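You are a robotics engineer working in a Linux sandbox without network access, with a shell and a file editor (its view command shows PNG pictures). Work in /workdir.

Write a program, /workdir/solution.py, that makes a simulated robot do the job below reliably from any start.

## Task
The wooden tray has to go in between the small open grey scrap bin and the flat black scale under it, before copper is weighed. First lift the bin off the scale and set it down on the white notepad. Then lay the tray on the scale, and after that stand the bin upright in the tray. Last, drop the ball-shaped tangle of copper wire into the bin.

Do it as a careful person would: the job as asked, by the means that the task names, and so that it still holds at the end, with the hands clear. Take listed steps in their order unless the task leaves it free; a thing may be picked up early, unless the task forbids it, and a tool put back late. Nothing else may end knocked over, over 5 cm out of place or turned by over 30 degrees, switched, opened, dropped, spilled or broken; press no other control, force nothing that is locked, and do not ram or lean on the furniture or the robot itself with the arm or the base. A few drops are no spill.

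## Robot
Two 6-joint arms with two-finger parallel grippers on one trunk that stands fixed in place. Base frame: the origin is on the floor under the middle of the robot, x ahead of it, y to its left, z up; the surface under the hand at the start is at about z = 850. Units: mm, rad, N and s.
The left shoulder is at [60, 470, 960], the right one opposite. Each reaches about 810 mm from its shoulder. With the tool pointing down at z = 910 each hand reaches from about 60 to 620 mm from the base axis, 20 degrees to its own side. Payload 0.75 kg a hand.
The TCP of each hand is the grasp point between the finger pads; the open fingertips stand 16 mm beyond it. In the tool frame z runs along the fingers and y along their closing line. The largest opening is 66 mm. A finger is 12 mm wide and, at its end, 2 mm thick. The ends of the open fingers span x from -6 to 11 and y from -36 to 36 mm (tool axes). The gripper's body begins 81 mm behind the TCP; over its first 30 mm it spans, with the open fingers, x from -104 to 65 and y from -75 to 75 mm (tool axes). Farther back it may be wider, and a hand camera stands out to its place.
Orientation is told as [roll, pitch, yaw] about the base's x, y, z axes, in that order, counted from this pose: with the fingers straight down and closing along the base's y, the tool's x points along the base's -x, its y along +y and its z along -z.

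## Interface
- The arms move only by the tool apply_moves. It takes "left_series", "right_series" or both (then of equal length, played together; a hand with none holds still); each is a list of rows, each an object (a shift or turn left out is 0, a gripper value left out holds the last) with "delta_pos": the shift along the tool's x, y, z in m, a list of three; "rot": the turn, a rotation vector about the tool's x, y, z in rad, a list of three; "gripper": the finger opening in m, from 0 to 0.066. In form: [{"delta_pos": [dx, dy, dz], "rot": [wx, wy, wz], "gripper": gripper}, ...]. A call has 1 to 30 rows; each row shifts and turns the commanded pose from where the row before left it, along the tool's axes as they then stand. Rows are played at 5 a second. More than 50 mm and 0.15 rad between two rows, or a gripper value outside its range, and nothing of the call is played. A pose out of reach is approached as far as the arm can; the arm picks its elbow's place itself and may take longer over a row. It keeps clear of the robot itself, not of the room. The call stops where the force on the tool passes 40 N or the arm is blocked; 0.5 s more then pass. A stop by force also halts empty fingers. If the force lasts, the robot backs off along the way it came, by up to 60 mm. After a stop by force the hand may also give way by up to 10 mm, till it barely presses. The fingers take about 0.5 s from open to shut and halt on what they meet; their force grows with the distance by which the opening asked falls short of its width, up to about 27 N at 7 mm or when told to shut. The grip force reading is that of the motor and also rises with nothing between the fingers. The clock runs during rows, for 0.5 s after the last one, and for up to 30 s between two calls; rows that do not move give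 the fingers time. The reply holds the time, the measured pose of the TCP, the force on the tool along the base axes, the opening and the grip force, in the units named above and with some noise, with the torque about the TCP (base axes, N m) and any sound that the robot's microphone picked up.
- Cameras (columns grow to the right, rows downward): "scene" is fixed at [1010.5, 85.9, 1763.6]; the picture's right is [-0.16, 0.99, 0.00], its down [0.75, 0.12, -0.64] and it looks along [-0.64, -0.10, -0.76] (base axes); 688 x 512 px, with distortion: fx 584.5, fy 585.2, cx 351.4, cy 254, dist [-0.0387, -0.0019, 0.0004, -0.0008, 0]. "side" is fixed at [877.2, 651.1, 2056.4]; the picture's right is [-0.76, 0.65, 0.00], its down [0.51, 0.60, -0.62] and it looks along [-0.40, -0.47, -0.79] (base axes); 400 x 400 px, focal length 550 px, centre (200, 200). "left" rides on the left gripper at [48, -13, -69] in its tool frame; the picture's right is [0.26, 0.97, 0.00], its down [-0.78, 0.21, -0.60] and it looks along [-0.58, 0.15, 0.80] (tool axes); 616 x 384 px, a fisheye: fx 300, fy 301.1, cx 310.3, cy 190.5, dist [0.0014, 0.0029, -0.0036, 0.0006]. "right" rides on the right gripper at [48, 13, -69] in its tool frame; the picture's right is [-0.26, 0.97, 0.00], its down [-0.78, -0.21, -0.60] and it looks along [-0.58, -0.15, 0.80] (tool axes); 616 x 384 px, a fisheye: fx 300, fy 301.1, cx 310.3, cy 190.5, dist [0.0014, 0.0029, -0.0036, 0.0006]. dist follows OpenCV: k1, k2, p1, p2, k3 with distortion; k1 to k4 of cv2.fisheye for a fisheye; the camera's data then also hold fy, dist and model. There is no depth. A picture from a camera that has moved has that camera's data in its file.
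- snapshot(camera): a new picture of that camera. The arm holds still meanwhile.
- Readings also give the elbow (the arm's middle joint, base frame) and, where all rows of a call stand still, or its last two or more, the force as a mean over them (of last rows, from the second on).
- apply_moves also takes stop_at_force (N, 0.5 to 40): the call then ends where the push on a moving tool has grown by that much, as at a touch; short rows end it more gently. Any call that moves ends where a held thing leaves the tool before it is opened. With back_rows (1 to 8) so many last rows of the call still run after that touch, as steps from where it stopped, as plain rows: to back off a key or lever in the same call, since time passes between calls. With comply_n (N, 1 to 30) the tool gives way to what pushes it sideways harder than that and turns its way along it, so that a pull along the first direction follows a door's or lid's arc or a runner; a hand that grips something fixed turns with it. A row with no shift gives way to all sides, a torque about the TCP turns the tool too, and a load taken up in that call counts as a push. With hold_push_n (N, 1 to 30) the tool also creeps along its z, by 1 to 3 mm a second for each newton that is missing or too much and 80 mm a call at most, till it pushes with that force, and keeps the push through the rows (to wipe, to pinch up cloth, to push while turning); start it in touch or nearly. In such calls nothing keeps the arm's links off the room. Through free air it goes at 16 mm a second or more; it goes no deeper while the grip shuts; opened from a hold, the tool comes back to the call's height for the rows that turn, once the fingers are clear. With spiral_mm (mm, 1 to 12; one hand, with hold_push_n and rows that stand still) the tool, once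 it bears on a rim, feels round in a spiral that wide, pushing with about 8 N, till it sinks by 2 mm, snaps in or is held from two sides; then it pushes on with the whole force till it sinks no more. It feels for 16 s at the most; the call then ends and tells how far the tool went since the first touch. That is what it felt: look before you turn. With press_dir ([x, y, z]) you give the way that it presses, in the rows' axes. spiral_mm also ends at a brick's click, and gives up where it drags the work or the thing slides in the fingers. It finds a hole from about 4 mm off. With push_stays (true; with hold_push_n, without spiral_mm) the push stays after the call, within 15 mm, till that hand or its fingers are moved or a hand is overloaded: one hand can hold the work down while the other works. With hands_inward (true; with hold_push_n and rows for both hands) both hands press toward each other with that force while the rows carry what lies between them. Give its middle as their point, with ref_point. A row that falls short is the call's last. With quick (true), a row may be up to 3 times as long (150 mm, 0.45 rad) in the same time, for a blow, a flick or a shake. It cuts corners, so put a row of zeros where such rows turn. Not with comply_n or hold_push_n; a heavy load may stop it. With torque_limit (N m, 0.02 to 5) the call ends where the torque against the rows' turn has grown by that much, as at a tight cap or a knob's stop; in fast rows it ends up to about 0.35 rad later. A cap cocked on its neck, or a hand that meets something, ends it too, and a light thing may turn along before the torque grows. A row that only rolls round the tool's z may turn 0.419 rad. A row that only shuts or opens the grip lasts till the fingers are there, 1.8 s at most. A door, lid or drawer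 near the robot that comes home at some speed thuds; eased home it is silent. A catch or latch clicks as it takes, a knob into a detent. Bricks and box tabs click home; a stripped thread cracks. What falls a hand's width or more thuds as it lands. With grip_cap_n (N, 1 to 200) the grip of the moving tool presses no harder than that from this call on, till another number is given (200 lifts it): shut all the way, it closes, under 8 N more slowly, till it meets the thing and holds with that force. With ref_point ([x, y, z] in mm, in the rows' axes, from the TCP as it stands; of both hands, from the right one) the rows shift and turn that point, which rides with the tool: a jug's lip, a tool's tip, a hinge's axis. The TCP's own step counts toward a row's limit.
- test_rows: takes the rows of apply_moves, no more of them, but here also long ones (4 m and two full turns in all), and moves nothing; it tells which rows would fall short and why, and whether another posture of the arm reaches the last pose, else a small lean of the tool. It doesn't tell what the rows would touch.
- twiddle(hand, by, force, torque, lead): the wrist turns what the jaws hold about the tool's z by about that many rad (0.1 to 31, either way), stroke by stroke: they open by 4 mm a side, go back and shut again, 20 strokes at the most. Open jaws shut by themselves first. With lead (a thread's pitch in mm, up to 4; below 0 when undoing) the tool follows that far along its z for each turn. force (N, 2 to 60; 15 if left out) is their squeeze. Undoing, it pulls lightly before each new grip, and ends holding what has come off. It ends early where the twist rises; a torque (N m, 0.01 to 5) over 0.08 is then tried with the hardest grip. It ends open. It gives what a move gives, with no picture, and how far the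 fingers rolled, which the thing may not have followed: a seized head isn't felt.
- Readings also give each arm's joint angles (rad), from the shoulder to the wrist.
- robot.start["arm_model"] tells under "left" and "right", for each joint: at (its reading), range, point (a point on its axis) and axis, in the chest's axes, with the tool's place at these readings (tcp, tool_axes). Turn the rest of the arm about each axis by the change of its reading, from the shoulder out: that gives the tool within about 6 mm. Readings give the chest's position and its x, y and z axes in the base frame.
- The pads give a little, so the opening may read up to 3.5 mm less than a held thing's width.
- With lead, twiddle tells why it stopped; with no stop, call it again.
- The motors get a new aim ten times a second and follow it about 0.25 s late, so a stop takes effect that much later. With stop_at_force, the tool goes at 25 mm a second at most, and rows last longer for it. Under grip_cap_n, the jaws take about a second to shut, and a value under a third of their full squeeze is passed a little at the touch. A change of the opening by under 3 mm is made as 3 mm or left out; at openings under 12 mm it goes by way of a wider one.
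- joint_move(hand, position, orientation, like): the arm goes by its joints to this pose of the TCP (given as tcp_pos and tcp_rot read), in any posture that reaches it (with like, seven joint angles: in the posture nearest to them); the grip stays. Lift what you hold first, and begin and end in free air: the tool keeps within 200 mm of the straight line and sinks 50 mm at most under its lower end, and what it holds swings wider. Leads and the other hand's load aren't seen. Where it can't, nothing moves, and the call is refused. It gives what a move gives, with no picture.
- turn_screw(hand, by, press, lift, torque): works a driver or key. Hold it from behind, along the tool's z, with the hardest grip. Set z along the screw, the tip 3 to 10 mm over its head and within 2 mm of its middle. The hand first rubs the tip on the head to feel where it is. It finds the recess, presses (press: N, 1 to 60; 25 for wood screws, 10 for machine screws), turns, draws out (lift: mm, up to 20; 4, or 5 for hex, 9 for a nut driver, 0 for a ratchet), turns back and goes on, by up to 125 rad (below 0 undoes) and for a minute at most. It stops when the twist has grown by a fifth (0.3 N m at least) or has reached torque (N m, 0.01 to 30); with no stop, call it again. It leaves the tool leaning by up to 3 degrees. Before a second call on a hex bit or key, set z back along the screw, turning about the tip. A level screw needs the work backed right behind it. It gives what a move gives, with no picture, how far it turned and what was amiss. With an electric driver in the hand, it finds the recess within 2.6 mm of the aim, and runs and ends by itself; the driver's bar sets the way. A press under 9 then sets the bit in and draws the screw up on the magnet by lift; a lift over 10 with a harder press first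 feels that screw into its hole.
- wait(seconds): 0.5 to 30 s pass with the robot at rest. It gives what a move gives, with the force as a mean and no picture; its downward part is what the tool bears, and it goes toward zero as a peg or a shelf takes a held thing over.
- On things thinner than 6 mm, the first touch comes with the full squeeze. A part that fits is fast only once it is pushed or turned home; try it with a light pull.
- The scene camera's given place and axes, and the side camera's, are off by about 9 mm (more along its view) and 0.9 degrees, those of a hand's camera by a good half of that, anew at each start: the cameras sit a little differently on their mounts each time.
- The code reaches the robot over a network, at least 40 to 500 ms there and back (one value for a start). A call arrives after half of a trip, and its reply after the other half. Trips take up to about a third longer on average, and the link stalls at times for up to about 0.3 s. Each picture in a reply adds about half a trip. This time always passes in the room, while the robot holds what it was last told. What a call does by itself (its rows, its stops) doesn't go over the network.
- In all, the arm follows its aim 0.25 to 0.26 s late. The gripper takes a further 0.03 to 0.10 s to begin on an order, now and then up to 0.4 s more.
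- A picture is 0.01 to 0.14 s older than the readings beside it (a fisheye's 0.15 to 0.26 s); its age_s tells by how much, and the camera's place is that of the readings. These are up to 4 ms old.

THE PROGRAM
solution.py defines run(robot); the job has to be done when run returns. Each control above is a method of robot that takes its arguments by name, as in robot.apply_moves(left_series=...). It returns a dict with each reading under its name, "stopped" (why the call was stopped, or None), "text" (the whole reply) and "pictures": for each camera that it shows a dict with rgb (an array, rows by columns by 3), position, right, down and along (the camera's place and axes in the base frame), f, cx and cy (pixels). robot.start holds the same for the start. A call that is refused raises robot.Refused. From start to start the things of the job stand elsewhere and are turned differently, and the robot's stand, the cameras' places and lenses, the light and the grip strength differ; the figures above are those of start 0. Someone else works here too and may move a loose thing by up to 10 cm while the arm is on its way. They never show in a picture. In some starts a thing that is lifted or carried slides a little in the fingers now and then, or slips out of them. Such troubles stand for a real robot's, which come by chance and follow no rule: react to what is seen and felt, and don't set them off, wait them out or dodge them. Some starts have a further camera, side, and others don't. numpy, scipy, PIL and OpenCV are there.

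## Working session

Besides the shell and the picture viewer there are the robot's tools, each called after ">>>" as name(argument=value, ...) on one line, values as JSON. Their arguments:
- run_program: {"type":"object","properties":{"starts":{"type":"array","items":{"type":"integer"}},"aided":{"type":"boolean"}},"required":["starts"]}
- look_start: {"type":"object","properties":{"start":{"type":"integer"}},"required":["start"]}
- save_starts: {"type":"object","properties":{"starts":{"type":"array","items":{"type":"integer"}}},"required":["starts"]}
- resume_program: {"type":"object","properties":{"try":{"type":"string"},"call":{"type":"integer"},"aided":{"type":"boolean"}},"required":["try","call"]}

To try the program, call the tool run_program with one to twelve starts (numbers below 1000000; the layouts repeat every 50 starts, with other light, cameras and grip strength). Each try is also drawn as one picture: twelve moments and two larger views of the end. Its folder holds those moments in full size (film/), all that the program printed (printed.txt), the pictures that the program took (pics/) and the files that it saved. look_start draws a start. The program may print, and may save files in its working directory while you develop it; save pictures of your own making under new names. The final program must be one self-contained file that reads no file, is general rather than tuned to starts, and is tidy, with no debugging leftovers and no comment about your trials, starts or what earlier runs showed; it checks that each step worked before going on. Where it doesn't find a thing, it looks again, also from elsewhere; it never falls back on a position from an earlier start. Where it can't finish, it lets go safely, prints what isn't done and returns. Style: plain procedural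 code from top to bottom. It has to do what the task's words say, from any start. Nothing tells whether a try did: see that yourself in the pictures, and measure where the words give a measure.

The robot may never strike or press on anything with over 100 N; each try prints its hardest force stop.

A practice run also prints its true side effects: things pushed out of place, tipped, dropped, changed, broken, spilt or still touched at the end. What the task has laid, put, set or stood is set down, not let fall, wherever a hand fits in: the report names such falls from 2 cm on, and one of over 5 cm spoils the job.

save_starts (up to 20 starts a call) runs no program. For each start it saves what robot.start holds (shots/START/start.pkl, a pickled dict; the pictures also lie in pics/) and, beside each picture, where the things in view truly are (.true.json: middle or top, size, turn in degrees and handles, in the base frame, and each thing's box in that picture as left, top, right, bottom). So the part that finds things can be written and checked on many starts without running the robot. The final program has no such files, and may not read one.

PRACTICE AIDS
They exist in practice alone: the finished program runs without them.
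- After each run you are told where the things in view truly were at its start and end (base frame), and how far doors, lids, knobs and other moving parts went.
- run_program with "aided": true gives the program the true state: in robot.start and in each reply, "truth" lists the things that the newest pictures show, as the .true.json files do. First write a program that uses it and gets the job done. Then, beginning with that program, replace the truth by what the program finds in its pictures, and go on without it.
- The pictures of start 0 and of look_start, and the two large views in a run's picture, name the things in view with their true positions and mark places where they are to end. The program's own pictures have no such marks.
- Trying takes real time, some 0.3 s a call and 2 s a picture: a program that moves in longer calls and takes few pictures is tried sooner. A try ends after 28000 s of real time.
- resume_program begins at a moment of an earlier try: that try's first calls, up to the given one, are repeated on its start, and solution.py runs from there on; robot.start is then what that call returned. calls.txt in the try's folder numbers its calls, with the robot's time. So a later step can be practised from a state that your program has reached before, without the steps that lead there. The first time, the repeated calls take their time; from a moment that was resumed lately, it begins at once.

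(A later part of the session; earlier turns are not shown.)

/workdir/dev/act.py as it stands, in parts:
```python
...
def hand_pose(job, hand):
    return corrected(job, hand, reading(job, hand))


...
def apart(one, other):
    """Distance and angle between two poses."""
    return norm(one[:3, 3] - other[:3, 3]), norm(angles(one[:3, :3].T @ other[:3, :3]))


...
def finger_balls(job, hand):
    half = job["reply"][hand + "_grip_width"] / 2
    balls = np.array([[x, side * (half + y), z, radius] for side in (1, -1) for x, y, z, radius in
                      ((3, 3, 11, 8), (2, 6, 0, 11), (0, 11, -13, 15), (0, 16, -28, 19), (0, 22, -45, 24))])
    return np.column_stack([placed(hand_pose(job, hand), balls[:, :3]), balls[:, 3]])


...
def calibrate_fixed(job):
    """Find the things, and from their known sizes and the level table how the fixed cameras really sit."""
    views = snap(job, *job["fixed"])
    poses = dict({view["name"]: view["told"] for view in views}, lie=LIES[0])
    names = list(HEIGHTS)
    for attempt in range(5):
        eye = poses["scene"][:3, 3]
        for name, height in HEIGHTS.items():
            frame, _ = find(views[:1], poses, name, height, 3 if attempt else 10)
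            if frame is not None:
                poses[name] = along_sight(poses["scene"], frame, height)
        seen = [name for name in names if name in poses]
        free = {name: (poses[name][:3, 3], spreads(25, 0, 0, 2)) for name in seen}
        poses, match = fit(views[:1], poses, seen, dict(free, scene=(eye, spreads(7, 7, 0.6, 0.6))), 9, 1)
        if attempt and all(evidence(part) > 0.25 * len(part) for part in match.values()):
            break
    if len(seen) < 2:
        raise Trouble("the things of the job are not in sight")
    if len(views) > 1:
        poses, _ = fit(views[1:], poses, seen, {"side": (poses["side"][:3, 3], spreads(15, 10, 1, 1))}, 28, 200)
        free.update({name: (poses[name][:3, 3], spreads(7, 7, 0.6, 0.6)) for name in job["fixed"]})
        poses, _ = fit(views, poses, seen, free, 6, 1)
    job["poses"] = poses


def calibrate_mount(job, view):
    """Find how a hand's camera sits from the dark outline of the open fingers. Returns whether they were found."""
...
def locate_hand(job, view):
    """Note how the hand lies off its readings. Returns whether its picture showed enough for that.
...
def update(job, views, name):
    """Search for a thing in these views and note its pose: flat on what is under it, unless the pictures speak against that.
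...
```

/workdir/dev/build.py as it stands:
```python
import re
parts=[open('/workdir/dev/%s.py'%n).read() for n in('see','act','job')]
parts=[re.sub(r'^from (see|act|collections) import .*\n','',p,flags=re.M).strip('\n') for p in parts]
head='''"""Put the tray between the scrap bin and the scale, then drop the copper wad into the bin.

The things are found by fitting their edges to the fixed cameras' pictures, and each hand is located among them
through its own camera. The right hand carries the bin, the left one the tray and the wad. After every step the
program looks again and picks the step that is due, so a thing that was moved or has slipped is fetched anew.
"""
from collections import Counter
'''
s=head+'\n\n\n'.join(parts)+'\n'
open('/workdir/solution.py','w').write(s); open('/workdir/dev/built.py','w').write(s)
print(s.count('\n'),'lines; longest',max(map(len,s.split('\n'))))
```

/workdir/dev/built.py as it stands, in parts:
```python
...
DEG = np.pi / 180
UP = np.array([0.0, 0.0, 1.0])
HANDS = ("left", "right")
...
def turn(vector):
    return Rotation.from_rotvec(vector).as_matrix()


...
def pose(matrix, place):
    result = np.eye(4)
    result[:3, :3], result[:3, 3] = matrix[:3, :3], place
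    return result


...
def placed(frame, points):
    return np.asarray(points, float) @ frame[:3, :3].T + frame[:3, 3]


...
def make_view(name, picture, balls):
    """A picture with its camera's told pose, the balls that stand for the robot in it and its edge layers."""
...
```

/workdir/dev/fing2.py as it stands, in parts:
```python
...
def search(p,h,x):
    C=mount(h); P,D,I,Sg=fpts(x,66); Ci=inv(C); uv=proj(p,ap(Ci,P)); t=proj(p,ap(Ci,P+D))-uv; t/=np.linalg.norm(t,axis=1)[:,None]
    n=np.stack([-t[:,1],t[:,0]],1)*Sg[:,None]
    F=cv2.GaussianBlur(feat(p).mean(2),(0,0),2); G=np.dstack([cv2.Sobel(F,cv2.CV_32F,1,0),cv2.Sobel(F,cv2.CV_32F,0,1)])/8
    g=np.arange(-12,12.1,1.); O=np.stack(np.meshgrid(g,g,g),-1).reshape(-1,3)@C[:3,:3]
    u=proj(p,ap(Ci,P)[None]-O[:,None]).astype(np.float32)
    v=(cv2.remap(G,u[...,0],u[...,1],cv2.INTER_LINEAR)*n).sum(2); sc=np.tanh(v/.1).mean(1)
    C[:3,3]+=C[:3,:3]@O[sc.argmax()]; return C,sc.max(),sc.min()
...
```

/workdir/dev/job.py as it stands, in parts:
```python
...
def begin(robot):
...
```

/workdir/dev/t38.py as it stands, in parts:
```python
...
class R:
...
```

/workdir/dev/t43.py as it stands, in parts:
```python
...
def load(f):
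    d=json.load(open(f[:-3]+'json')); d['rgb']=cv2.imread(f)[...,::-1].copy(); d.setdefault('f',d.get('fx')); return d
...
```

```bash
cd /workdir/dev; cat > t44.py <<'E'
import sys,pickle,glob,copy,numpy as np
from multiprocessing import Pool
import act
from act import *
import job as J
from t38 import R
np.set_printoptions(precision=1,suppress=True,linewidth=200)
N=('bin','tray','pad','wad')
def setup(st):
    job=J.begin(R(st)); calibrate_fixed(job); ok={}
    if all(n in job['poses'] for n in N):
        for hand in HANDS:
            v=make_view(hand,st['pictures'][hand],finger_balls(job,hand))
            ok[hand]=calibrate_mount(job,v) and locate_hand(job,v)
    return job,ok
def one(f):
    cv2.setNumThreads(1); s=int(f.split('/')[-2]); out=[]
    st=pickle.load(open(f,'rb')); ref,ok0=setup(st); rng=np.random.default_rng(s+int(sys.argv[1]))
    for k in range(3):
        s2=dict(st,pictures={c:dict(p) for c,p in st['pictures'].items()}); zs=[]
        if k==2: del s2['pictures']['side']
        for c in ('scene','side'):
            if c not in s2['pictures']: continue
            z=rng.normal(size=6); z*=rng.uniform(3.3,4.8)/norm(z); zs.append(z)
            T=ref['poses'][c]@pose(turn(z[3:]*.52*DEG),z[:3]*[5,5,10])
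            s2['pictures'][c].update(position=T[:3,3],right=T[:3,0],down=T[:3,1],along=T[:3,2])
        try: job,ok=setup(s2)
        except Trouble as e: print(s,k,'TROUBLE',e,zs,flush=True); continue
        if not ok: print(s,k,'missing',[n for n in N if n not in job['poses']],zs,flush=True); continue
        A=np.array([job['poses'][n][:3,3] for n in N]); B=np.array([ref['poses'][n][:3,3] for n in N]); a,b=A-A.mean(0),B-B.mean(0)
        Rz=turn(np.arctan2(np.cross(a,b)[:,2].sum(),(a*b)[:,:2].sum())*UP); G=pose(Rz,B.mean(0)-Rz@A.mean(0))
        res=norm(placed(G,A)-B,axis=1).max(); cam=[apart(G@job['poses'][c],ref['poses'][c])[0] for c in job['fixed']]+[0]
        hd=[apart(G@hand_pose(job,h),hand_pose(ref,h))[0] if ok[h] and ok0[h] else -1 for h in HANDS]
        row=[res,cam[0],cam[1],*hd,norm(B.mean(0)-A.mean(0))]; out.append(row)
        if res>3 or max(cam)>25 or max(hd)>8 or min(hd)<0: print(s,k,np.array(row),ok0,ok,*zs,flush=True)
    return out
if __name__=='__main__':
    F=sorted(glob.glob('/workdir/shots/*/start.pkl'))
    with Pool() as p: A=np.array(sum(p.map(one,F,1),[]))
    print(len(A),np.percentile(A,[50,90,99],axis=0),sep='\n')
E
time OMP_NUM_THREADS=1 python3 t44.py 0
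```

```text
1 2 [11.7 61.   0.  19.6 16.9 26.6] {'left': True, 'right': True} {'left': True, 'right': True} [ 0.3  0.3  3.1 -1.6 -0.6  3. ]
11 0 [0.  0.  0.1 9.8 0.1 4.5] {'left': True, 'right': True} {'left': True, 'right': True} [ 0.1  2.3  2.1 -0.9 -0.5 -0.9] [-0.1  1.1 -2.6  2.2 -0.1  1. ]
11 1 [14.7 38.5 29.1 16.8 17.2 26.2] {'left': True, 'right': True} {'left': True, 'right': True} [-1.4  1.8  3.1 -0.8 -0.6  2.6] [-2.5  0.7 -1.1 -3.2 -1.3 -0.8]
11 2 [ 0.2  1.   0.  12.4  0.2 22.2] {'left': True, 'right': True} {'left': True, 'right': True} [-3.   0.1  1.8 -0.5 -1.5  0.8]
17 0 [ 0.1  0.6  0.5  0.4 21.7 26.8] {'left': True, 'right': True} {'left': True, 'right': True} [ 1.8  0.5 -0.9 -2.  -3.1  0. ] [-1.2 -0.3 -0.1 -3.1  1.3 -2.8]
16 0 [ 0.1  0.7  0.7  0.1 33.2 31.4] {'left': True, 'right': True} {'left': True, 'right': True} [-1.1  1.2  1.9  1.9  3.3 -0.7] [ 2.4  1.1 -0.8 -3.  -1.5  0.3]
17 1 [ 0.   0.1  0.1  0.  12.8 34.9] {'left': True, 'right': True} {'left': True, 'right': True} [ 1.4 -1.1  3.2  0.   1.6  0.3] [ 1.5 -1.3 -0.8  0.5 -0.3 -3.2]
17 2 [0.7 3.8 0.  0.9 8.6 5.5] {'left': True, 'right': True} {'left': True, 'right': True} [-2.5 -2.4 -1.4  0.6  2.  -0.3]
18 0 [ 0.   0.1  0.2  0.7  9.2 22.4] {'left': True, 'right': True} {'left': True, 'right': True} [-0.6 -1.7  1.  -1.7  3.   1.4] [ 0.7  2.1  3.6 -1.2  1.4  0.7]
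24 0 [ 0.   0.1  0.2  0.3 12.  26.3] {'left': True, 'right': True} {'left': True, 'right': True} [ 3.3  0.8 -2.9 -0.5 -0.8 -0.6] [ 1.1 -1.9  1.4 -1.7 -0.3  1.3]
23 2 [ 0.3  1.9  0.   4.8 15.7 28.2] {'left': True, 'right': True} {'left': True, 'right': True} [-0.1  3.2 -1.1 -1.8 -0.5  2.1]
24 1 [ 0.   0.1  0.1  0.3 15.7 16.8] {'left': True, 'right': True} {'left': True, 'right': True} [-1.3  3.3  0.7 -1.8  0.1 -1.5] [-1.6  0.6 -2.1  1.3  0.3  1.6]
24 2 [ 0.9  2.   0.   0.6  9.5 11.6] {'left': True, 'right': True} {'left': True, 'right': True} [-2.1 -1.4 -0.2  2.   0.6  1.3]
25 0 [ 0.1  0.7  0.7  2.4 11.7 24.3] {'left': True, 'right': True} {'left': True, 'right': True} [ 0.7 -0.  -1.  -4.3  0.   1.7] [-0.8  3.2  2.7 -0.3 -0.2  1.4]
25 1 [0.  0.  0.1 0.2 9.1 7.3] {'left': True, 'right': True} {'left': True, 'right': True} [ 0.4  2.4  2.4 -1.1 -0.9 -1.1] [ 0.1 -0.6  1.2  0.1  0.  -3.1]
29 0 [ 0.   0.1  0.1  0.7 15.9 20. ] {'left': True, 'right': True} {'left': True, 'right': True} [-3.   0.4 -1.2 -1.3  0.5 -1.7] [-0.1  1.2 -1.4 -0.8 -1.9 -3.7]
Still running in the background as job /tmp/bash_jobs.1000/140f43a0a127 (pid 10591).
```

```bash
tail -n +17 /tmp/bash_jobs.1000/140f43a0a127/stdout | sed "s/{'left': True, 'right': True}//g" | cut -c1-170; cat /tmp/bash_jobs.1000/140f43a0a127/stderr | tail -5
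```

```text
31 2 [ 0.8  3.7  0.   5.2 20.6 23.9]   [ 2.1  1.5 -1.5 -1.7 -2.   0.3]
32 1 [ 0.   0.4  0.   1.  14.1 30.8]   [-1.2  1.3 -0.6  0.5 -1.8 -3.3] [-0.9  0.3 -1.8 -1.6 -1.   1.9]
33 1 [ 0.   0.4  0.8 10.1 -1.  21.2]  {'left': True, 'right': False} [ 0.7  0.9 -2.9  0.4  1.4 -1.9] [ 0.8 -2.  -1.4  1.5  0.1 -2.2]
33 2 [ 0.2  0.7  0.  12.9  0.6 24.5]   [ 2.9 -2.2  1.2  1.1 -0.3  0.9]
37 0 [ 0.1  1.3  2.  -1.   5.8 27.3]  {'left': False, 'right': True} [ 2.1 -1.  -3.   1.5  2.2  1.2] [-1.8  0.7  1.7 -1.7  1.1  1.3]
38 0 [ 0.   0.1  0.1  0.4  9.  21.9]   [2.4 0.2 0.5 1.5 0.8 2.6] [ 1.6  0.2  2.3  2.3  1.6 -1. ]
39 2 [ 0.5  2.4  0.   1.  22.8 17.7]   [-0.5 -0.2  1.4  2.   2.  -1. ]
38 2 [16.9 40.7  0.  21.  17.8 33.3]   [-0.7  0.   1.9 -3.8 -1.1 -0.9]
5 2 [ 0.7  2.1  0.   1.9 -1.  19.8]  {'left': True, 'right': False} [-2.1 -0.4 -2.8  0.  -0.1 -0.7]
6 0 [ 0.   0.1  0.4  1.  -1.  33.2]  {'left': True, 'right': False} [ 1.2  2.1 -3.  -0.2  1.2  1.6] [ 3.1  0.6  1.2  0.4 -2.3 -1.8]
7 0 [ 0.   0.1  0.1 -1.   0.3 18.4]  {'left': False, 'right': True} [ 0.   0.7 -0.6 -2.  -1.  -2.2] [ 3.2 -1.2 -1.5  1.2  0.8  0.2]
7 1 [ 0.   0.1  0.1 -1.   0.1 26.4]  {'left': False, 'right': True} [-0.   0.9 -1.7 -0.6 -2.5 -1.7] [-0.4 -2.1  0.4  0.3 -0.3 -4.1]
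7 2 [ 0.7  2.7  0.  18.7  2.1 25.6]   [-0.1  0.2 -2.7 -0.8 -1.7 -1.4]
8 0 [ 0.   0.1  0.1  8.5 25.1 27.2]   [-2.  -1.5 -1.5 -0.4 -2.6 -0.2] [ 1.4  1.5  2.2  1.2 -0.1  1.4]
8 1 [ 0.   0.1  0.2  2.7  8.2 21.8]   [-1.6  1.5 -0.1  3.5 -2.  -0.7] [ 0.6 -3.7  0.8 -0.3 -0.5 -0.3]
123
[[ 0.1  0.4  0.1  0.6  1.7 18.6]
 [ 0.8  3.2  0.9  5.4 12.7 28.1]
 [14.1 40.2  4.8 19.4 24.6 34.6]]

real	15m15.158s
user	27m9.216s
sys	1m35.676s
```

```bash
cd /workdir/dev; cat > t45.py <<'E'
import sys,pickle,glob,copy,numpy as np,time
from multiprocessing import Pool
import act
from act import *
import job as J
from t38 import R
np.set_printoptions(precision=1,suppress=True,linewidth=200)
N=('bin','tray','pad','wad')
Z=[[0.3,0.3,3.1,-1.6,-0.6,3.],[-1.4,1.8,3.1,-0.8,-0.6,2.6],[-0.7,0.,1.9,-3.8,-1.1,-0.9],[0,0,-3.5,2.5,0,-2.5]]
def setup(st):
    job=J.begin(R(st)); calibrate_fixed(job); return job
def one(s):
    cv2.setNumThreads(1); out=[]
    st=pickle.load(open(f'/workdir/shots/{s}/start.pkl','rb')); del st['pictures']['side']; ref=setup(st)
    for z in np.array(Z):
        s2=dict(st,pictures={c:dict(p) for c,p in st['pictures'].items()})
        T=ref['poses']['scene']@pose(turn(z[3:]*.52*DEG),z[:3]*[5,5,10])
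        s2['pictures']['scene'].update(position=T[:3,3],right=T[:3,0],down=T[:3,1],along=T[:3,2])
        job=setup(s2)
        if any(n not in job['poses'] for n in N): out.append(-1); continue
        A=np.array([job['poses'][n][:3,3] for n in N]); B=np.array([ref['poses'][n][:3,3] for n in N]); a,b=A-A.mean(0),B-B.mean(0)
        Rz=turn(np.arctan2(np.cross(a,b)[:,2].sum(),(a*b)[:,:2].sum())*UP); G=pose(Rz,B.mean(0)-Rz@A.mean(0))
        out.append(norm(placed(G,A)-B,axis=1).max())
    print(s,np.array(out),flush=True)
if __name__=='__main__':
    with Pool() as p: p.map(one,[int(a) for a in sys.argv[1:]],1)
E
time OMP_NUM_THREADS=1 python3 t45.py 1 11 38 5 20 27
sed -i 's/spreads(7, 7, 0.6, 0.6))), 9, 1)/spreads(8, 10, 0.7, 0.7))), 12, 60)/' act.py; grep -n "12, 60" act.py
time OMP_NUM_THREADS=1 python3 t45.py 1 11 38 5 20 27
```

```text
1 [ 0.1  0.1 17.7 11.8]
11 [14.7 14.7 12.7  0. ]
38 [ 0.2  0.2 17.   0. ]
5 [0.  0.  0.2 3.3]
20 [0.2 0.2 0.1 0.1]
27 [0.3 0.2 0.4 0.2]
248:        poses, match = fit(views[:1], poses, seen, dict(free, scene=(eye, spreads(8, 10, 0.7, 0.7))), 12, 60)
11 [0. 0. 0. 0.]
1 [0.1 0.  0.2 0.1]
5 [0. 0. 0. 0.]
38 [0.  0.  0.2 0. ]
20 [0. 0. 0. 0.]
27 [0. 0. 0. 0.]
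real	1m38.841s
user	2m59.760s
sys	0m4.583s

real	1m16.130s
user	2m19.604s
sys	0m3.720s
```

```bash
cd /workdir/dev; cat > t46.py <<'E'
import glob,re,numpy as np
np.set_printoptions(precision=1,suppress=True,linewidth=200)
B={'left':[],'right':[]}
for f in glob.glob('/workdir/runs/0[34]*/dbg.txt'):
    for h in B:
        L=[re.search(r'by \[(.*?)\]',l)[1] for l in open(f) if l.startswith(f'< hand {h} True')]
        if len(L)>1 and '043' not in f: B[h].append(np.array(L[1].split(),float))
for h in B:
    A=np.array(B[h]); print(h,len(A),'std',A.std(0),'min',A.min(0),'max',A.max(0))
E
python3 t46.py
cat > t47.py <<'E'
import sys,pickle,glob,json,numpy as np
from multiprocessing import Pool
from act import *
import job as J, dbg
from t38 import R
def one(f):
    cv2.setNumThreads(1); st=pickle.load(open(f,'rb')); out=[]
    d=json.load(open(f.replace('start.pkl','pics/000_scene.true.json'))); d=[x for v in d.values() if isinstance(v,list) for x in v if isinstance(x,dict)]
    T={dbg.NM[t['name']]:np.array(t.get('centre',t.get('middle')),float) for t in d if t['name'] in dbg.NM and ('centre' in t or 'middle' in t)}
    N=('bin','tray','pad','wad')
    for mono in (0,1):
        if mono: del st['pictures']['side']
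        job=J.begin(R(st)); calibrate_fixed(job)
        if any(n not in job['poses'] for n in N): out.append(99); continue
        A=np.array([placed(job['poses'][n],dbg.MID[n]*UP) for n in N]); B=np.array([T[n] for n in N]); a,b=A-A.mean(0),B-B.mean(0)
        Rz=turn(np.arctan2(np.cross(a,b)[:,2].sum(),(a*b)[:,:2].sum())*UP); out.append(norm(a@Rz.T-b,axis=1).max())
    return out
if __name__=='__main__':
    with Pool() as p: A=np.array(p.map(one,sorted(glob.glob('/workdir/shots/*/start.pkl')),1))
    print(np.percentile(A,[50,90,100],axis=0))
E
time OMP_NUM_THREADS=1 python3 t47.py
```

```text
left 43 std [3.8 4.8 2. ] min [-11.8 -11.   -5.5] max [ 9.9 13.8  6.7]
right 41 std [4.3 3.4 1.8] min [-10.8  -6.6  -6.3] max [8.1 8.7 3.1]
[[0.6 0.8]
 [1.  1.6]
 [1.4 2.3]]
real	3m33.858s
user	6m40.781s
sys	0m11.250s
```

```bash
cd /workdir; python3 dev/build.py; python3 -c "import solution"; grep -n "def calibrate_mount" -A14 solution.py
```

```text
1327 lines; longest 137
665:def calibrate_mount(job, view):
666-    """Find how a hand's camera sits from the dark outline of the open fingers. Returns whether they were found."""
667-    hand = view["name"]
668-    silhouette = dict(view, balls=np.zeros((0, 4)), log=np.maximum(view["log"], np.median(view["log"]) - 0.9))
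669-    told = job["told mount"][hand]
670-    poses = {hand: np.eye(4), "fingers": inv(told)}
671-    for reach in (60, 40):
672-        poses, match = fit([silhouette], poses, ["fingers"], {hand: (poses[hand][:3, 3], spreads(5, 11, 0.35, 0.35))}, reach, 500)
673-        job["mount"][hand] = told @ poses[hand]
674-        if evidence(match["fingers"]) > 0.45 * len(SHAPES["fingers"]["points"]):
675-            return True
676-    return False
677-
678-
679-def fit_hand(job, view, poses, widths=(1,)):
```

>>> run_program(starts=[262,301,302,304,307,308,309,311,312,316,317,318])

```text
start 262: the program ran to its end; ended at 389 s after 274 calls; force stops 0; side effects: none; picture: runs/047_start262/film.png
truly, at the start (base frame, mm): parts bin middle [460.0, 40.0, 931.0], turned 90.0 degrees; notepad middle [392.0, -219.0, 854.0], turned 101.0 degrees; wooden tray middle [410.0, 280.0, 865.0], turned -90.0 degrees; kitchen scale pan top [458.0, 40.0, 868.0], turned -90.0 degrees; wooden tray top [410.0, 280.0, 858.0], turned -90.0 degrees; tangled copper wad middle [609.0, 186.0, 886.0], turned -77.0 degrees; parts bin top [460.0, 40.0, 873.0], turned 90.0 degrees; kitchen scale middle [440.0, 40.0, 859.0], turned -90.0 degrees; steel rule middle [624.0, -464.0, 851.0], turned 122.0 degrees
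truly, at the end (base frame, mm): parts bin middle [469.0, 18.0, 938.0], turned -180.0 degrees; notepad middle [392.0, -219.0, 854.0], turned 101.0 degrees; wooden tray middle [471.0, 18.0, 883.0], turned -91.0 degrees; tangled copper wad middle [446.0, 96.0, 929.0], turned -118.0 degrees; kitchen scale tare button middle [354.0, -15.0, 869.0], slid to -0.0 (shut 0.0, open 2.0); kitchen scale middle [440.0, 40.0, 859.0], turned -90.0 degrees; varnish tin lid middle [600.0, -210.0, 857.0], turned 90.0 degrees; copper wire hank middle [622.0, 340.0, 858.0], turned 42.0 degrees
truly, parts that move: kitchen scale tare button slides from 0 (shut) to 2 (open) mm: -0 at the start, -0 to -0 on the way, -0 at the end; small red pliers handle turns from 0 (shut) to 32 (open) degrees: 0 at the start, 0 to 0 on the way, 0 at the end
The job is done.

start 301: the program ran to its end; ended at 493 s after 324 calls; force stops 0; side effects: none; picture: runs/047_start301/film.png
truly, at the start (base frame, mm): parts bin middle [460.0, -60.0, 931.0], turned 90.0 degrees; notepad middle [350.0, -318.0, 854.0], turned -167.0 degrees; wooden tray middle [392.0, 215.0, 865.0], turned -86.0 degrees; kitchen scale pan top [458.0, -60.0, 868.0], turned -90.0 degrees; wooden tray top [392.0, 215.0, 858.0], turned -86.0 degrees; tangled copper wad middle [628.0, 81.0, 886.0], turned 3.0 degrees; parts bin top [460.0, -60.0, 873.0], turned 90.0 degrees; kitchen scale middle [440.0, -60.0, 859.0], turned -90.0 degrees
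truly, at the end (base frame, mm): parts bin middle [464.0, -66.0, 938.0], turned 179.0 degrees; notepad middle [350.0, -318.0, 854.0], turned -167.0 degrees; wooden tray middle [465.0, -61.0, 883.0], turned -91.0 degrees; kitchen scale pan top [458.0, -60.0, 868.0], turned -90.0 degrees; tangled copper wad middle [471.0, -28.0, 916.0], turned 47.0 degrees; kitchen scale tare button middle [354.0, -115.0, 869.0], slid to -0.0 (shut 0.0, open 2.0); kitchen scale middle [440.0, -60.0, 859.0], turned -90.0 degrees; varnish tin lid middle [600.0, -310.0, 857.0], turned 90.0 degrees; copper wire hank middle [622.0, 240.0, 858.0], turned 42.0 degrees
truly, parts that move: kitchen scale tare button slides from 0 (shut) to 2 (open) mm: -0 at the start, -0 to -0 on the way, -0 at the end; varnish brush bristles turns from -40 (shut) to 40 (open) degrees: 0.1 at the start, 0.1 to 0.1 on the way, 0.1 at the end; small red pliers handle turns from 0 (shut) to 32 (open) degrees: 0 at the start, 0 to 0 on the way, 0 at the end
The job is done.

start 302: the program ran to its end; ended at 357 s after 271 calls; force stops 0; side effects: none; picture: runs/047_start302/film.png
truly, at the start (base frame, mm): parts bin middle [460.0, 40.0, 931.0], turned 90.0 degrees; notepad middle [393.0, -191.0, 854.0], turned -96.0 degrees; wooden tray middle [367.0, 326.0, 865.0], turned 99.0 degrees; kitchen scale pan top [458.0, 40.0, 868.0], turned -90.0 degrees; wooden tray top [367.0, 326.0, 858.0], turned 99.0 degrees; tangled copper wad middle [618.0, 195.0, 886.0], turned 109.0 degrees; parts bin top [460.0, 40.0, 873.0], turned 90.0 degrees; kitchen scale middle [440.0, 40.0, 859.0], turned -90.0 degrees; steel rule middle [624.0, -464.0, 851.0], turned 122.0 degrees
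truly, at the end (base frame, mm): parts bin middle [463.0, 29.0, 938.0], turned -180.0 degrees; notepad middle [393.0, -191.0, 854.0], turned -96.0 degrees; wooden tray middle [467.0, 32.0, 883.0], turned 89.0 degrees; tangled copper wad middle [433.0, 100.0, 929.0], turned 53.0 degrees; kitchen scale tare button middle [354.0, -15.0, 869.0], slid to -0.0 (shut 0.0, open 2.0); kitchen scale middle [440.0, 40.0, 859.0], turned -90.0 degrees; varnish tin lid middle [600.0, -210.0, 857.0], turned 90.0 degrees; copper wire hank middle [622.0, 340.0, 858.0], turned 42.0 degrees
truly, parts that move: kitchen scale tare button slides from 0 (shut) to 2 (open) mm: -0 at the start, -0 to -0 on the way, -0 at the end; small red pliers handle turns from 0 (shut) to 32 (open) degrees: 0 at the start, 0 to 0 on the way, 0 at the end
The job is done.

start 304: the program ran to its end; ended at 559 s after 331 calls; force stops 0; side effects: none; picture: runs/047_start304/film.png
truly, at the start (base frame, mm): parts bin middle [460.0, -10.0, 931.0], turned 90.0 degrees; notepad middle [397.0, -291.0, 854.0], turned 179.0 degrees; wooden tray middle [383.0, 255.0, 865.0], turned -175.0 degrees; kitchen scale pan top [458.0, -10.0, 868.0], turned -90.0 degrees; wooden tray top [383.0, 255.0, 858.0], turned -175.0 degrees; tangled copper wad middle [649.0, 138.0, 886.0], turned 6.0 degrees; parts bin top [460.0, -10.0, 873.0], turned 90.0 degrees; kitchen scale middle [440.0, -10.0, 859.0], turned -90.0 degrees; steel rule middle [624.0, -514.0, 851.0], turned 122.0 degrees
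truly, at the end (base frame, mm): parts bin middle [470.0, -9.0, 938.0], turned -179.0 degrees; notepad middle [397.0, -291.0, 854.0], turned 178.0 degrees; wooden tray middle [470.0, -9.0, 883.0], turned 90.0 degrees; tangled copper wad middle [491.0, 16.0, 916.0], turned 37.0 degrees; kitchen scale tare button middle [354.0, -65.0, 869.0], slid to -0.0 (shut 0.0, open 2.0); varnish tin lid middle [600.0, -260.0, 857.0], turned 90.0 degrees; kitchen scale middle [440.0, -10.0, 859.0], turned -90.0 degrees; copper wire hank middle [622.0, 290.0, 858.0], turned 42.0 degrees
truly, parts that move: kitchen scale tare button slides from 0 (shut) to 2 (open) mm: -0 at the start, -0 to -0 on the way, -0 at the end; varnish brush bristles turns from -40 (shut) to 40 (open) degrees: 0.1 at the start, 0.1 to 0.1 on the way, 0.1 at the end; small red pliers handle turns from 0 (shut) to 32 (open) degrees: 0 at the start, 0 to 0 on the way, 0 at the end
The job is done.

start 307: the program ran to its end; ended at 397 s after 306 calls; force stops 0; side effects: none; picture: runs/047_start307/film.png
truly, at the start (base frame, mm): parts bin middle [460.0, -60.0, 931.0], turned 90.0 degrees; notepad middle [338.0, -324.0, 854.0], turned 13.0 degrees; wooden tray middle [368.0, 187.0, 865.0], turned 77.0 degrees; kitchen scale pan top [458.0, -60.0, 868.0], turned -90.0 degrees; wooden tray top [368.0, 187.0, 858.0], turned 77.0 degrees; tangled copper wad middle [559.0, 88.0, 886.0], turned 92.0 degrees; parts bin top [460.0, -60.0, 873.0], turned 90.0 degrees; kitchen scale middle [440.0, -60.0, 859.0], turned -90.0 degrees
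truly, at the end (base frame, mm): parts bin middle [470.0, -98.0, 938.0], turned 179.0 degrees; notepad middle [338.0, -324.0, 854.0], turned 13.0 degrees; wooden tray middle [467.0, -94.0, 883.0], turned 90.0 degrees; kitchen scale pan top [458.0, -60.0, 868.0], turned -90.0 degrees; wooden tray top [467.0, -94.0, 876.0], turned 90.0 degrees; tangled copper wad middle [489.0, -167.0, 916.0], turned 47.0 degrees; parts bin top [470.0, -98.0, 880.0], turned 179.0 degrees; kitchen scale tare button middle [354.0, -115.0, 869.0], slid to -0.0 (shut 0.0, open 2.0); kitchen scale middle [440.0, -60.0, 859.0], turned -90.0 degrees; varnish tin lid middle [600.0, -310.0, 857.0], turned 90.0 degrees; copper wire hank middle [622.0, 240.0, 858.0], turned 42.0 degrees; green scrap carton middle [674.0, 304.0, 915.0], turned 51.0 degrees
truly, parts that move: kitchen scale tare button slides from 0 (shut) to 2 (open) mm: 1.1 at the start, -0 to 1.4 on the way, -0 at the end; small red pliers handle turns from 0 (shut) to 32 (open) degrees: 0 at the start, 0 to 0 on the way, 0 at the end
The job is done.

start 308: the program ran to its end; ended at 495 s after 344 calls; force stops 0; side effects: none; picture: runs/047_start308/film.png
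truly, at the start (base frame, mm): parts bin middle [460.0, 40.0, 931.0], turned 90.0 degrees; notepad middle [394.0, -165.0, 854.0], turned 101.0 degrees; wooden tray middle [389.0, 364.0, 865.0], turned 75.0 degrees; kitchen scale pan top [458.0, 40.0, 868.0], turned -90.0 degrees; wooden tray top [389.0, 364.0, 858.0], turned 75.0 degrees; tangled copper wad middle [640.0, 161.0, 886.0], turned 19.0 degrees; parts bin top [460.0, 40.0, 873.0], turned 90.0 degrees; kitchen scale middle [440.0, 40.0, 859.0], turned -90.0 degrees; steel rule middle [624.0, -464.0, 851.0], turned 122.0 degrees
truly, at the end (base frame, mm): parts bin middle [466.0, 28.0, 938.0], turned -179.0 degrees; notepad middle [394.0, -165.0, 854.0], turned 101.0 degrees; wooden tray middle [468.0, 27.0, 883.0], turned 90.0 degrees; kitchen scale pan top [458.0, 40.0, 868.0], turned -90.0 degrees; tangled copper wad middle [448.0, 100.0, 929.0], turned 39.0 degrees; parts bin top [466.0, 28.0, 880.0], turned -179.0 degrees; kitchen scale tare button middle [354.0, -15.0, 869.0], slid to -0.0 (shut 0.0, open 2.0); kitchen scale middle [440.0, 40.0, 859.0], turned -90.0 degrees; varnish tin lid middle [600.0, -210.0, 857.0], turned 90.0 degrees; copper wire hank middle [622.0, 340.0, 858.0], turned 42.0 degrees; green scrap carton middle [674.0, 404.0, 915.0], turned 51.0 degrees
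truly, parts that move: kitchen scale tare button slides from 0 (shut) to 2 (open) mm: -0 at the start, -0 to -0 on the way, -0 at the end; small red pliers handle turns from 0 (shut) to 32 (open) degrees: 0 at the start, 0 to 0 on the way, 0 at the end
Trouble: the left arm stopped in row 5 (left hand): the held thing left the tool; the commanded pose is now the measured one
The job is done.

start 309: the program ran to its end; ended at 409 s after 270 calls; force stops 0; side effects: none; picture: runs/047_start309/film.png
truly, at the start (base frame, mm): parts bin middle [460.0, -10.0, 931.0], turned 90.0 degrees; notepad middle [344.0, -249.0, 854.0], turned 20.0 degrees; wooden tray middle [357.0, 251.0, 865.0], turned 180.0 degrees; kitchen scale pan top [458.0, -10.0, 868.0], turned -90.0 degrees; wooden tray top [357.0, 251.0, 858.0], turned 180.0 degrees; tangled copper wad middle [629.0, 54.0, 886.0], turned 0.0 degrees; parts bin top [460.0, -10.0, 873.0], turned 90.0 degrees; kitchen scale middle [440.0, -10.0, 859.0], turned -90.0 degrees
truly, at the end (base frame, mm): parts bin middle [462.0, -8.0, 938.0], turned -179.0 degrees; notepad middle [344.0, -249.0, 854.0], turned 20.0 degrees; wooden tray middle [466.0, -9.0, 883.0], turned 90.0 degrees; wooden tray top [466.0, -9.0, 876.0], turned 90.0 degrees; tangled copper wad middle [433.0, 36.0, 910.0], turned 91.0 degrees; parts bin top [462.0, -8.0, 880.0], turned -179.0 degrees; kitchen scale tare button middle [354.0, -65.0, 869.0], slid to -0.0 (shut 0.0, open 2.0); varnish tin lid middle [600.0, -260.0, 857.0], turned 90.0 degrees; copper wire hank middle [622.0, 290.0, 858.0], turned 42.0 degrees; kitchen scale middle [440.0, -10.0, 859.0], turned -90.0 degrees; green scrap carton middle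 [674.0, 354.0, 915.0], turned 51.0 degrees
truly, parts that move: kitchen scale tare button slides from 0 (shut) to 2 (open) mm: -0 at the start, -0 to -0 on the way, -0 at the end
The job is done.

start 311: the program ran to its end; ended at 451 s after 286 calls; force stops 0; side effects: none; picture: runs/047_start311/film.png
truly, at the start (base frame, mm): parts bin middle [460.0, -60.0, 931.0], turned 90.0 degrees; notepad middle [367.0, -311.0, 854.0], turned 79.0 degrees; wooden tray middle [370.0, 203.0, 865.0], turned 15.0 degrees; kitchen scale pan top [458.0, -60.0, 868.0], turned -90.0 degrees; wooden tray top [370.0, 203.0, 858.0], turned 15.0 degrees; tangled copper wad middle [603.0, 87.0, 886.0], turned 77.0 degrees; parts bin top [460.0, -60.0, 873.0], turned 90.0 degrees; kitchen scale middle [440.0, -60.0, 859.0], turned -90.0 degrees
truly, at the end (base frame, mm): parts bin middle [464.0, -71.0, 938.0], turned 180.0 degrees; notepad middle [367.0, -311.0, 854.0], turned 79.0 degrees; wooden tray middle [463.0, -69.0, 883.0], turned -90.0 degrees; kitchen scale pan top [458.0, -60.0, 868.0], turned -90.0 degrees; wooden tray top [463.0, -69.0, 876.0], turned -90.0 degrees; tangled copper wad middle [466.0, -117.0, 910.0], turned 45.0 degrees; parts bin top [464.0, -71.0, 880.0], turned 180.0 degrees; kitchen scale tare button middle [354.0, -115.0, 869.0], slid to -0.0 (shut 0.0, open 2.0); varnish tin lid middle [600.0, -310.0, 857.0], turned 90.0 degrees; kitchen scale middle [440.0, -60.0, 859.0], turned -90.0 degrees; copper wire hank middle [622.0, 240.0, 858.0], turned 42.0 degrees; green scrap carton middle [674.0, 304.0, 915.0], turned 51.0 degrees
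truly, parts that move: kitchen scale tare button slides from 0 (shut) to 2 (open) mm: -0 at the start, -0 to -0 on the way, -0 at the end; small red pliers handle turns from 0 (shut) to 32 (open) degrees: 0 at the start, 0 to 0 on the way, 0 at the end
The job is done.

start 312: the program ran to its end; ended at 405 s after 292 calls; force stops 0; side effects: none; picture: runs/047_start312/film.png
truly, at the start (base frame, mm): parts bin middle [460.0, 40.0, 931.0], turned 90.0 degrees; notepad middle [392.0, -219.0, 854.0], turned 101.0 degrees; wooden tray middle [410.0, 280.0, 865.0], turned -90.0 degrees; kitchen scale pan top [458.0, 40.0, 868.0], turned -90.0 degrees; wooden tray top [410.0, 280.0, 858.0], turned -90.0 degrees; tangled copper wad middle [609.0, 186.0, 886.0], turned -77.0 degrees; parts bin top [460.0, 40.0, 873.0], turned 90.0 degrees; kitchen scale middle [440.0, 40.0, 859.0], turned -90.0 degrees; steel rule middle [624.0, -464.0, 851.0], turned 122.0 degrees
truly, at the end (base frame, mm): parts bin middle [465.0, 20.0, 938.0], turned -180.0 degrees; notepad middle [392.0, -219.0, 854.0], turned 101.0 degrees; wooden tray middle [467.0, 20.0, 883.0], turned -90.0 degrees; tangled copper wad middle [490.0, 41.0, 916.0], turned -128.0 degrees; kitchen scale middle [440.0, 40.0, 859.0], turned -90.0 degrees; kitchen scale tare button middle [354.0, -15.0, 869.0], slid to -0.0 (shut 0.0, open 2.0); varnish tin lid middle [600.0, -210.0, 857.0], turned 90.0 degrees; copper wire hank middle [622.0, 340.0, 858.0], turned 42.0 degrees
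truly, parts that move: kitchen scale tare button slides from 0 (shut) to 2 (open) mm: -0 at the start, -0 to -0 on the way, -0 at the end; small red pliers handle turns from 0 (shut) to 32 (open) degrees: 0 at the start, 0 to 0 on the way, 0 at the end
The job is done.

start 316: the program ran to its end; ended at 419 s after 321 calls; force stops 0; side effects: none; picture: runs/047_start316/film.png
truly, at the start (base frame, mm): parts bin middle [510.0, 40.0, 931.0], turned 90.0 degrees; notepad middle [406.0, -212.0, 854.0], turned 85.0 degrees; wooden tray middle [430.0, 331.0, 865.0], turned 109.0 degrees; kitchen scale pan top [508.0, 40.0, 868.0], turned -90.0 degrees; wooden tray top [430.0, 331.0, 858.0], turned 109.0 degrees; tangled copper wad middle [697.0, 158.0, 886.0], turned 174.0 degrees; parts bin top [510.0, 40.0, 873.0], turned 90.0 degrees; kitchen scale middle [490.0, 40.0, 859.0], turned -90.0 degrees
truly, at the end (base frame, mm): parts bin middle [513.0, 23.0, 938.0], turned -178.0 degrees; notepad middle [406.0, -212.0, 854.0], turned 85.0 degrees; wooden tray middle [521.0, 22.0, 883.0], turned 90.0 degrees; tangled copper wad middle [524.0, 85.0, 910.0], turned 68.0 degrees; parts bin top [513.0, 23.0, 880.0], turned -178.0 degrees; kitchen scale tare button middle [404.0, -15.0, 869.0], slid to -0.0 (shut 0.0, open 2.0); kitchen scale middle [490.0, 40.0, 859.0], turned -90.0 degrees
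truly, parts that move: kitchen scale tare button slides from 0 (shut) to 2 (open) mm: 1.1 at the start, -0 to 1.1 on the way, -0 at the end; small red pliers handle turns from 0 (shut) to 32 (open) degrees: 0 at the start, 0 to 0 on the way, 0 at the end
The job is done.

start 317: the program ran to its end; ended at 410 s after 304 calls; force stops 0; side effects: none; picture: runs/047_start317/film.png
truly, at the start (base frame, mm): parts bin middle [460.0, -10.0, 931.0], turned 90.0 degrees; notepad middle [386.0, -282.0, 854.0], turned -110.0 degrees; wooden tray middle [373.0, 300.0, 865.0], turned -109.0 degrees; kitchen scale pan top [458.0, -10.0, 868.0], turned -90.0 degrees; wooden tray top [373.0, 300.0, 858.0], turned -109.0 degrees; tangled copper wad middle [646.0, 65.0, 886.0], turned 172.0 degrees; parts bin top [460.0, -10.0, 873.0], turned 90.0 degrees; kitchen scale middle [440.0, -10.0, 859.0], turned -90.0 degrees; steel rule middle [624.0, -514.0, 851.0], turned 122.0 degrees
truly, at the end (base frame, mm): parts bin middle [464.0, -6.0, 938.0], turned 180.0 degrees; notepad middle [386.0, -282.0, 854.0], turned -110.0 degrees; wooden tray middle [466.0, -10.0, 883.0], turned -90.0 degrees; kitchen scale pan top [458.0, -10.0, 868.0], turned -90.0 degrees; wooden tray top [466.0, -10.0, 876.0], turned -90.0 degrees; tangled copper wad middle [446.0, 66.0, 929.0], turned 140.0 degrees; parts bin top [464.0, -6.0, 880.0], turned 180.0 degrees; kitchen scale tare button middle [354.0, -65.0, 869.0], slid to -0.0 (shut 0.0, open 2.0); varnish tin lid middle [600.0, -260.0, 857.0], turned 90.0 degrees; copper wire hank middle [622.0, 290.0, 858.0], turned 42.0 degrees; kitchen scale middle [440.0, -10.0, 859.0], turned -90.0 degrees; green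 scrap carton middle [674.0, 354.0, 915.0], turned 51.0 degrees
truly, parts that move: kitchen scale tare button slides from 0 (shut) to 2 (open) mm: -0 at the start, -0 to -0 on the way, -0 at the end; small red pliers handle turns from 0 (shut) to 32 (open) degrees: 0 at the start, 0 to 0 on the way, 0 at the end
The job is done.

start 318: the program ran to its end; ended at 377 s after 280 calls; force stops 0; side effects: none; picture: runs/047_start318/film.png
truly, at the start (base frame, mm): parts bin middle [510.0, 40.0, 931.0], turned 90.0 degrees; notepad middle [452.0, -251.0, 854.0], turned 163.0 degrees; wooden tray middle [421.0, 397.0, 865.0], turned -74.0 degrees; kitchen scale pan top [508.0, 40.0, 868.0], turned -90.0 degrees; wooden tray top [421.0, 397.0, 858.0], turned -74.0 degrees; tangled copper wad middle [670.0, 170.0, 886.0], turned 90.0 degrees; parts bin top [510.0, 40.0, 873.0], turned 90.0 degrees; kitchen scale middle [490.0, 40.0, 859.0], turned -90.0 degrees
truly, at the end (base frame, mm): parts bin middle [514.0, 18.0, 938.0], turned -179.0 degrees; notepad middle [452.0, -251.0, 854.0], turned 163.0 degrees; wooden tray middle [519.0, 17.0, 883.0], turned -90.0 degrees; tangled copper wad middle [526.0, 56.0, 916.0], turned 62.0 degrees; kitchen scale tare button middle [404.0, -15.0, 869.0], slid to -0.0 (shut 0.0, open 2.0); kitchen scale middle [490.0, 40.0, 859.0], turned -90.0 degrees
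truly, parts that move: kitchen scale tare button slides from 0 (shut) to 2 (open) mm: -0 at the start, -0 to -0 on the way, -0 at the end; small red pliers handle turns from 0 (shut) to 32 (open) degrees: 0 at the start, 0 to 0 on the way, 0 at the end
The job is done.
```

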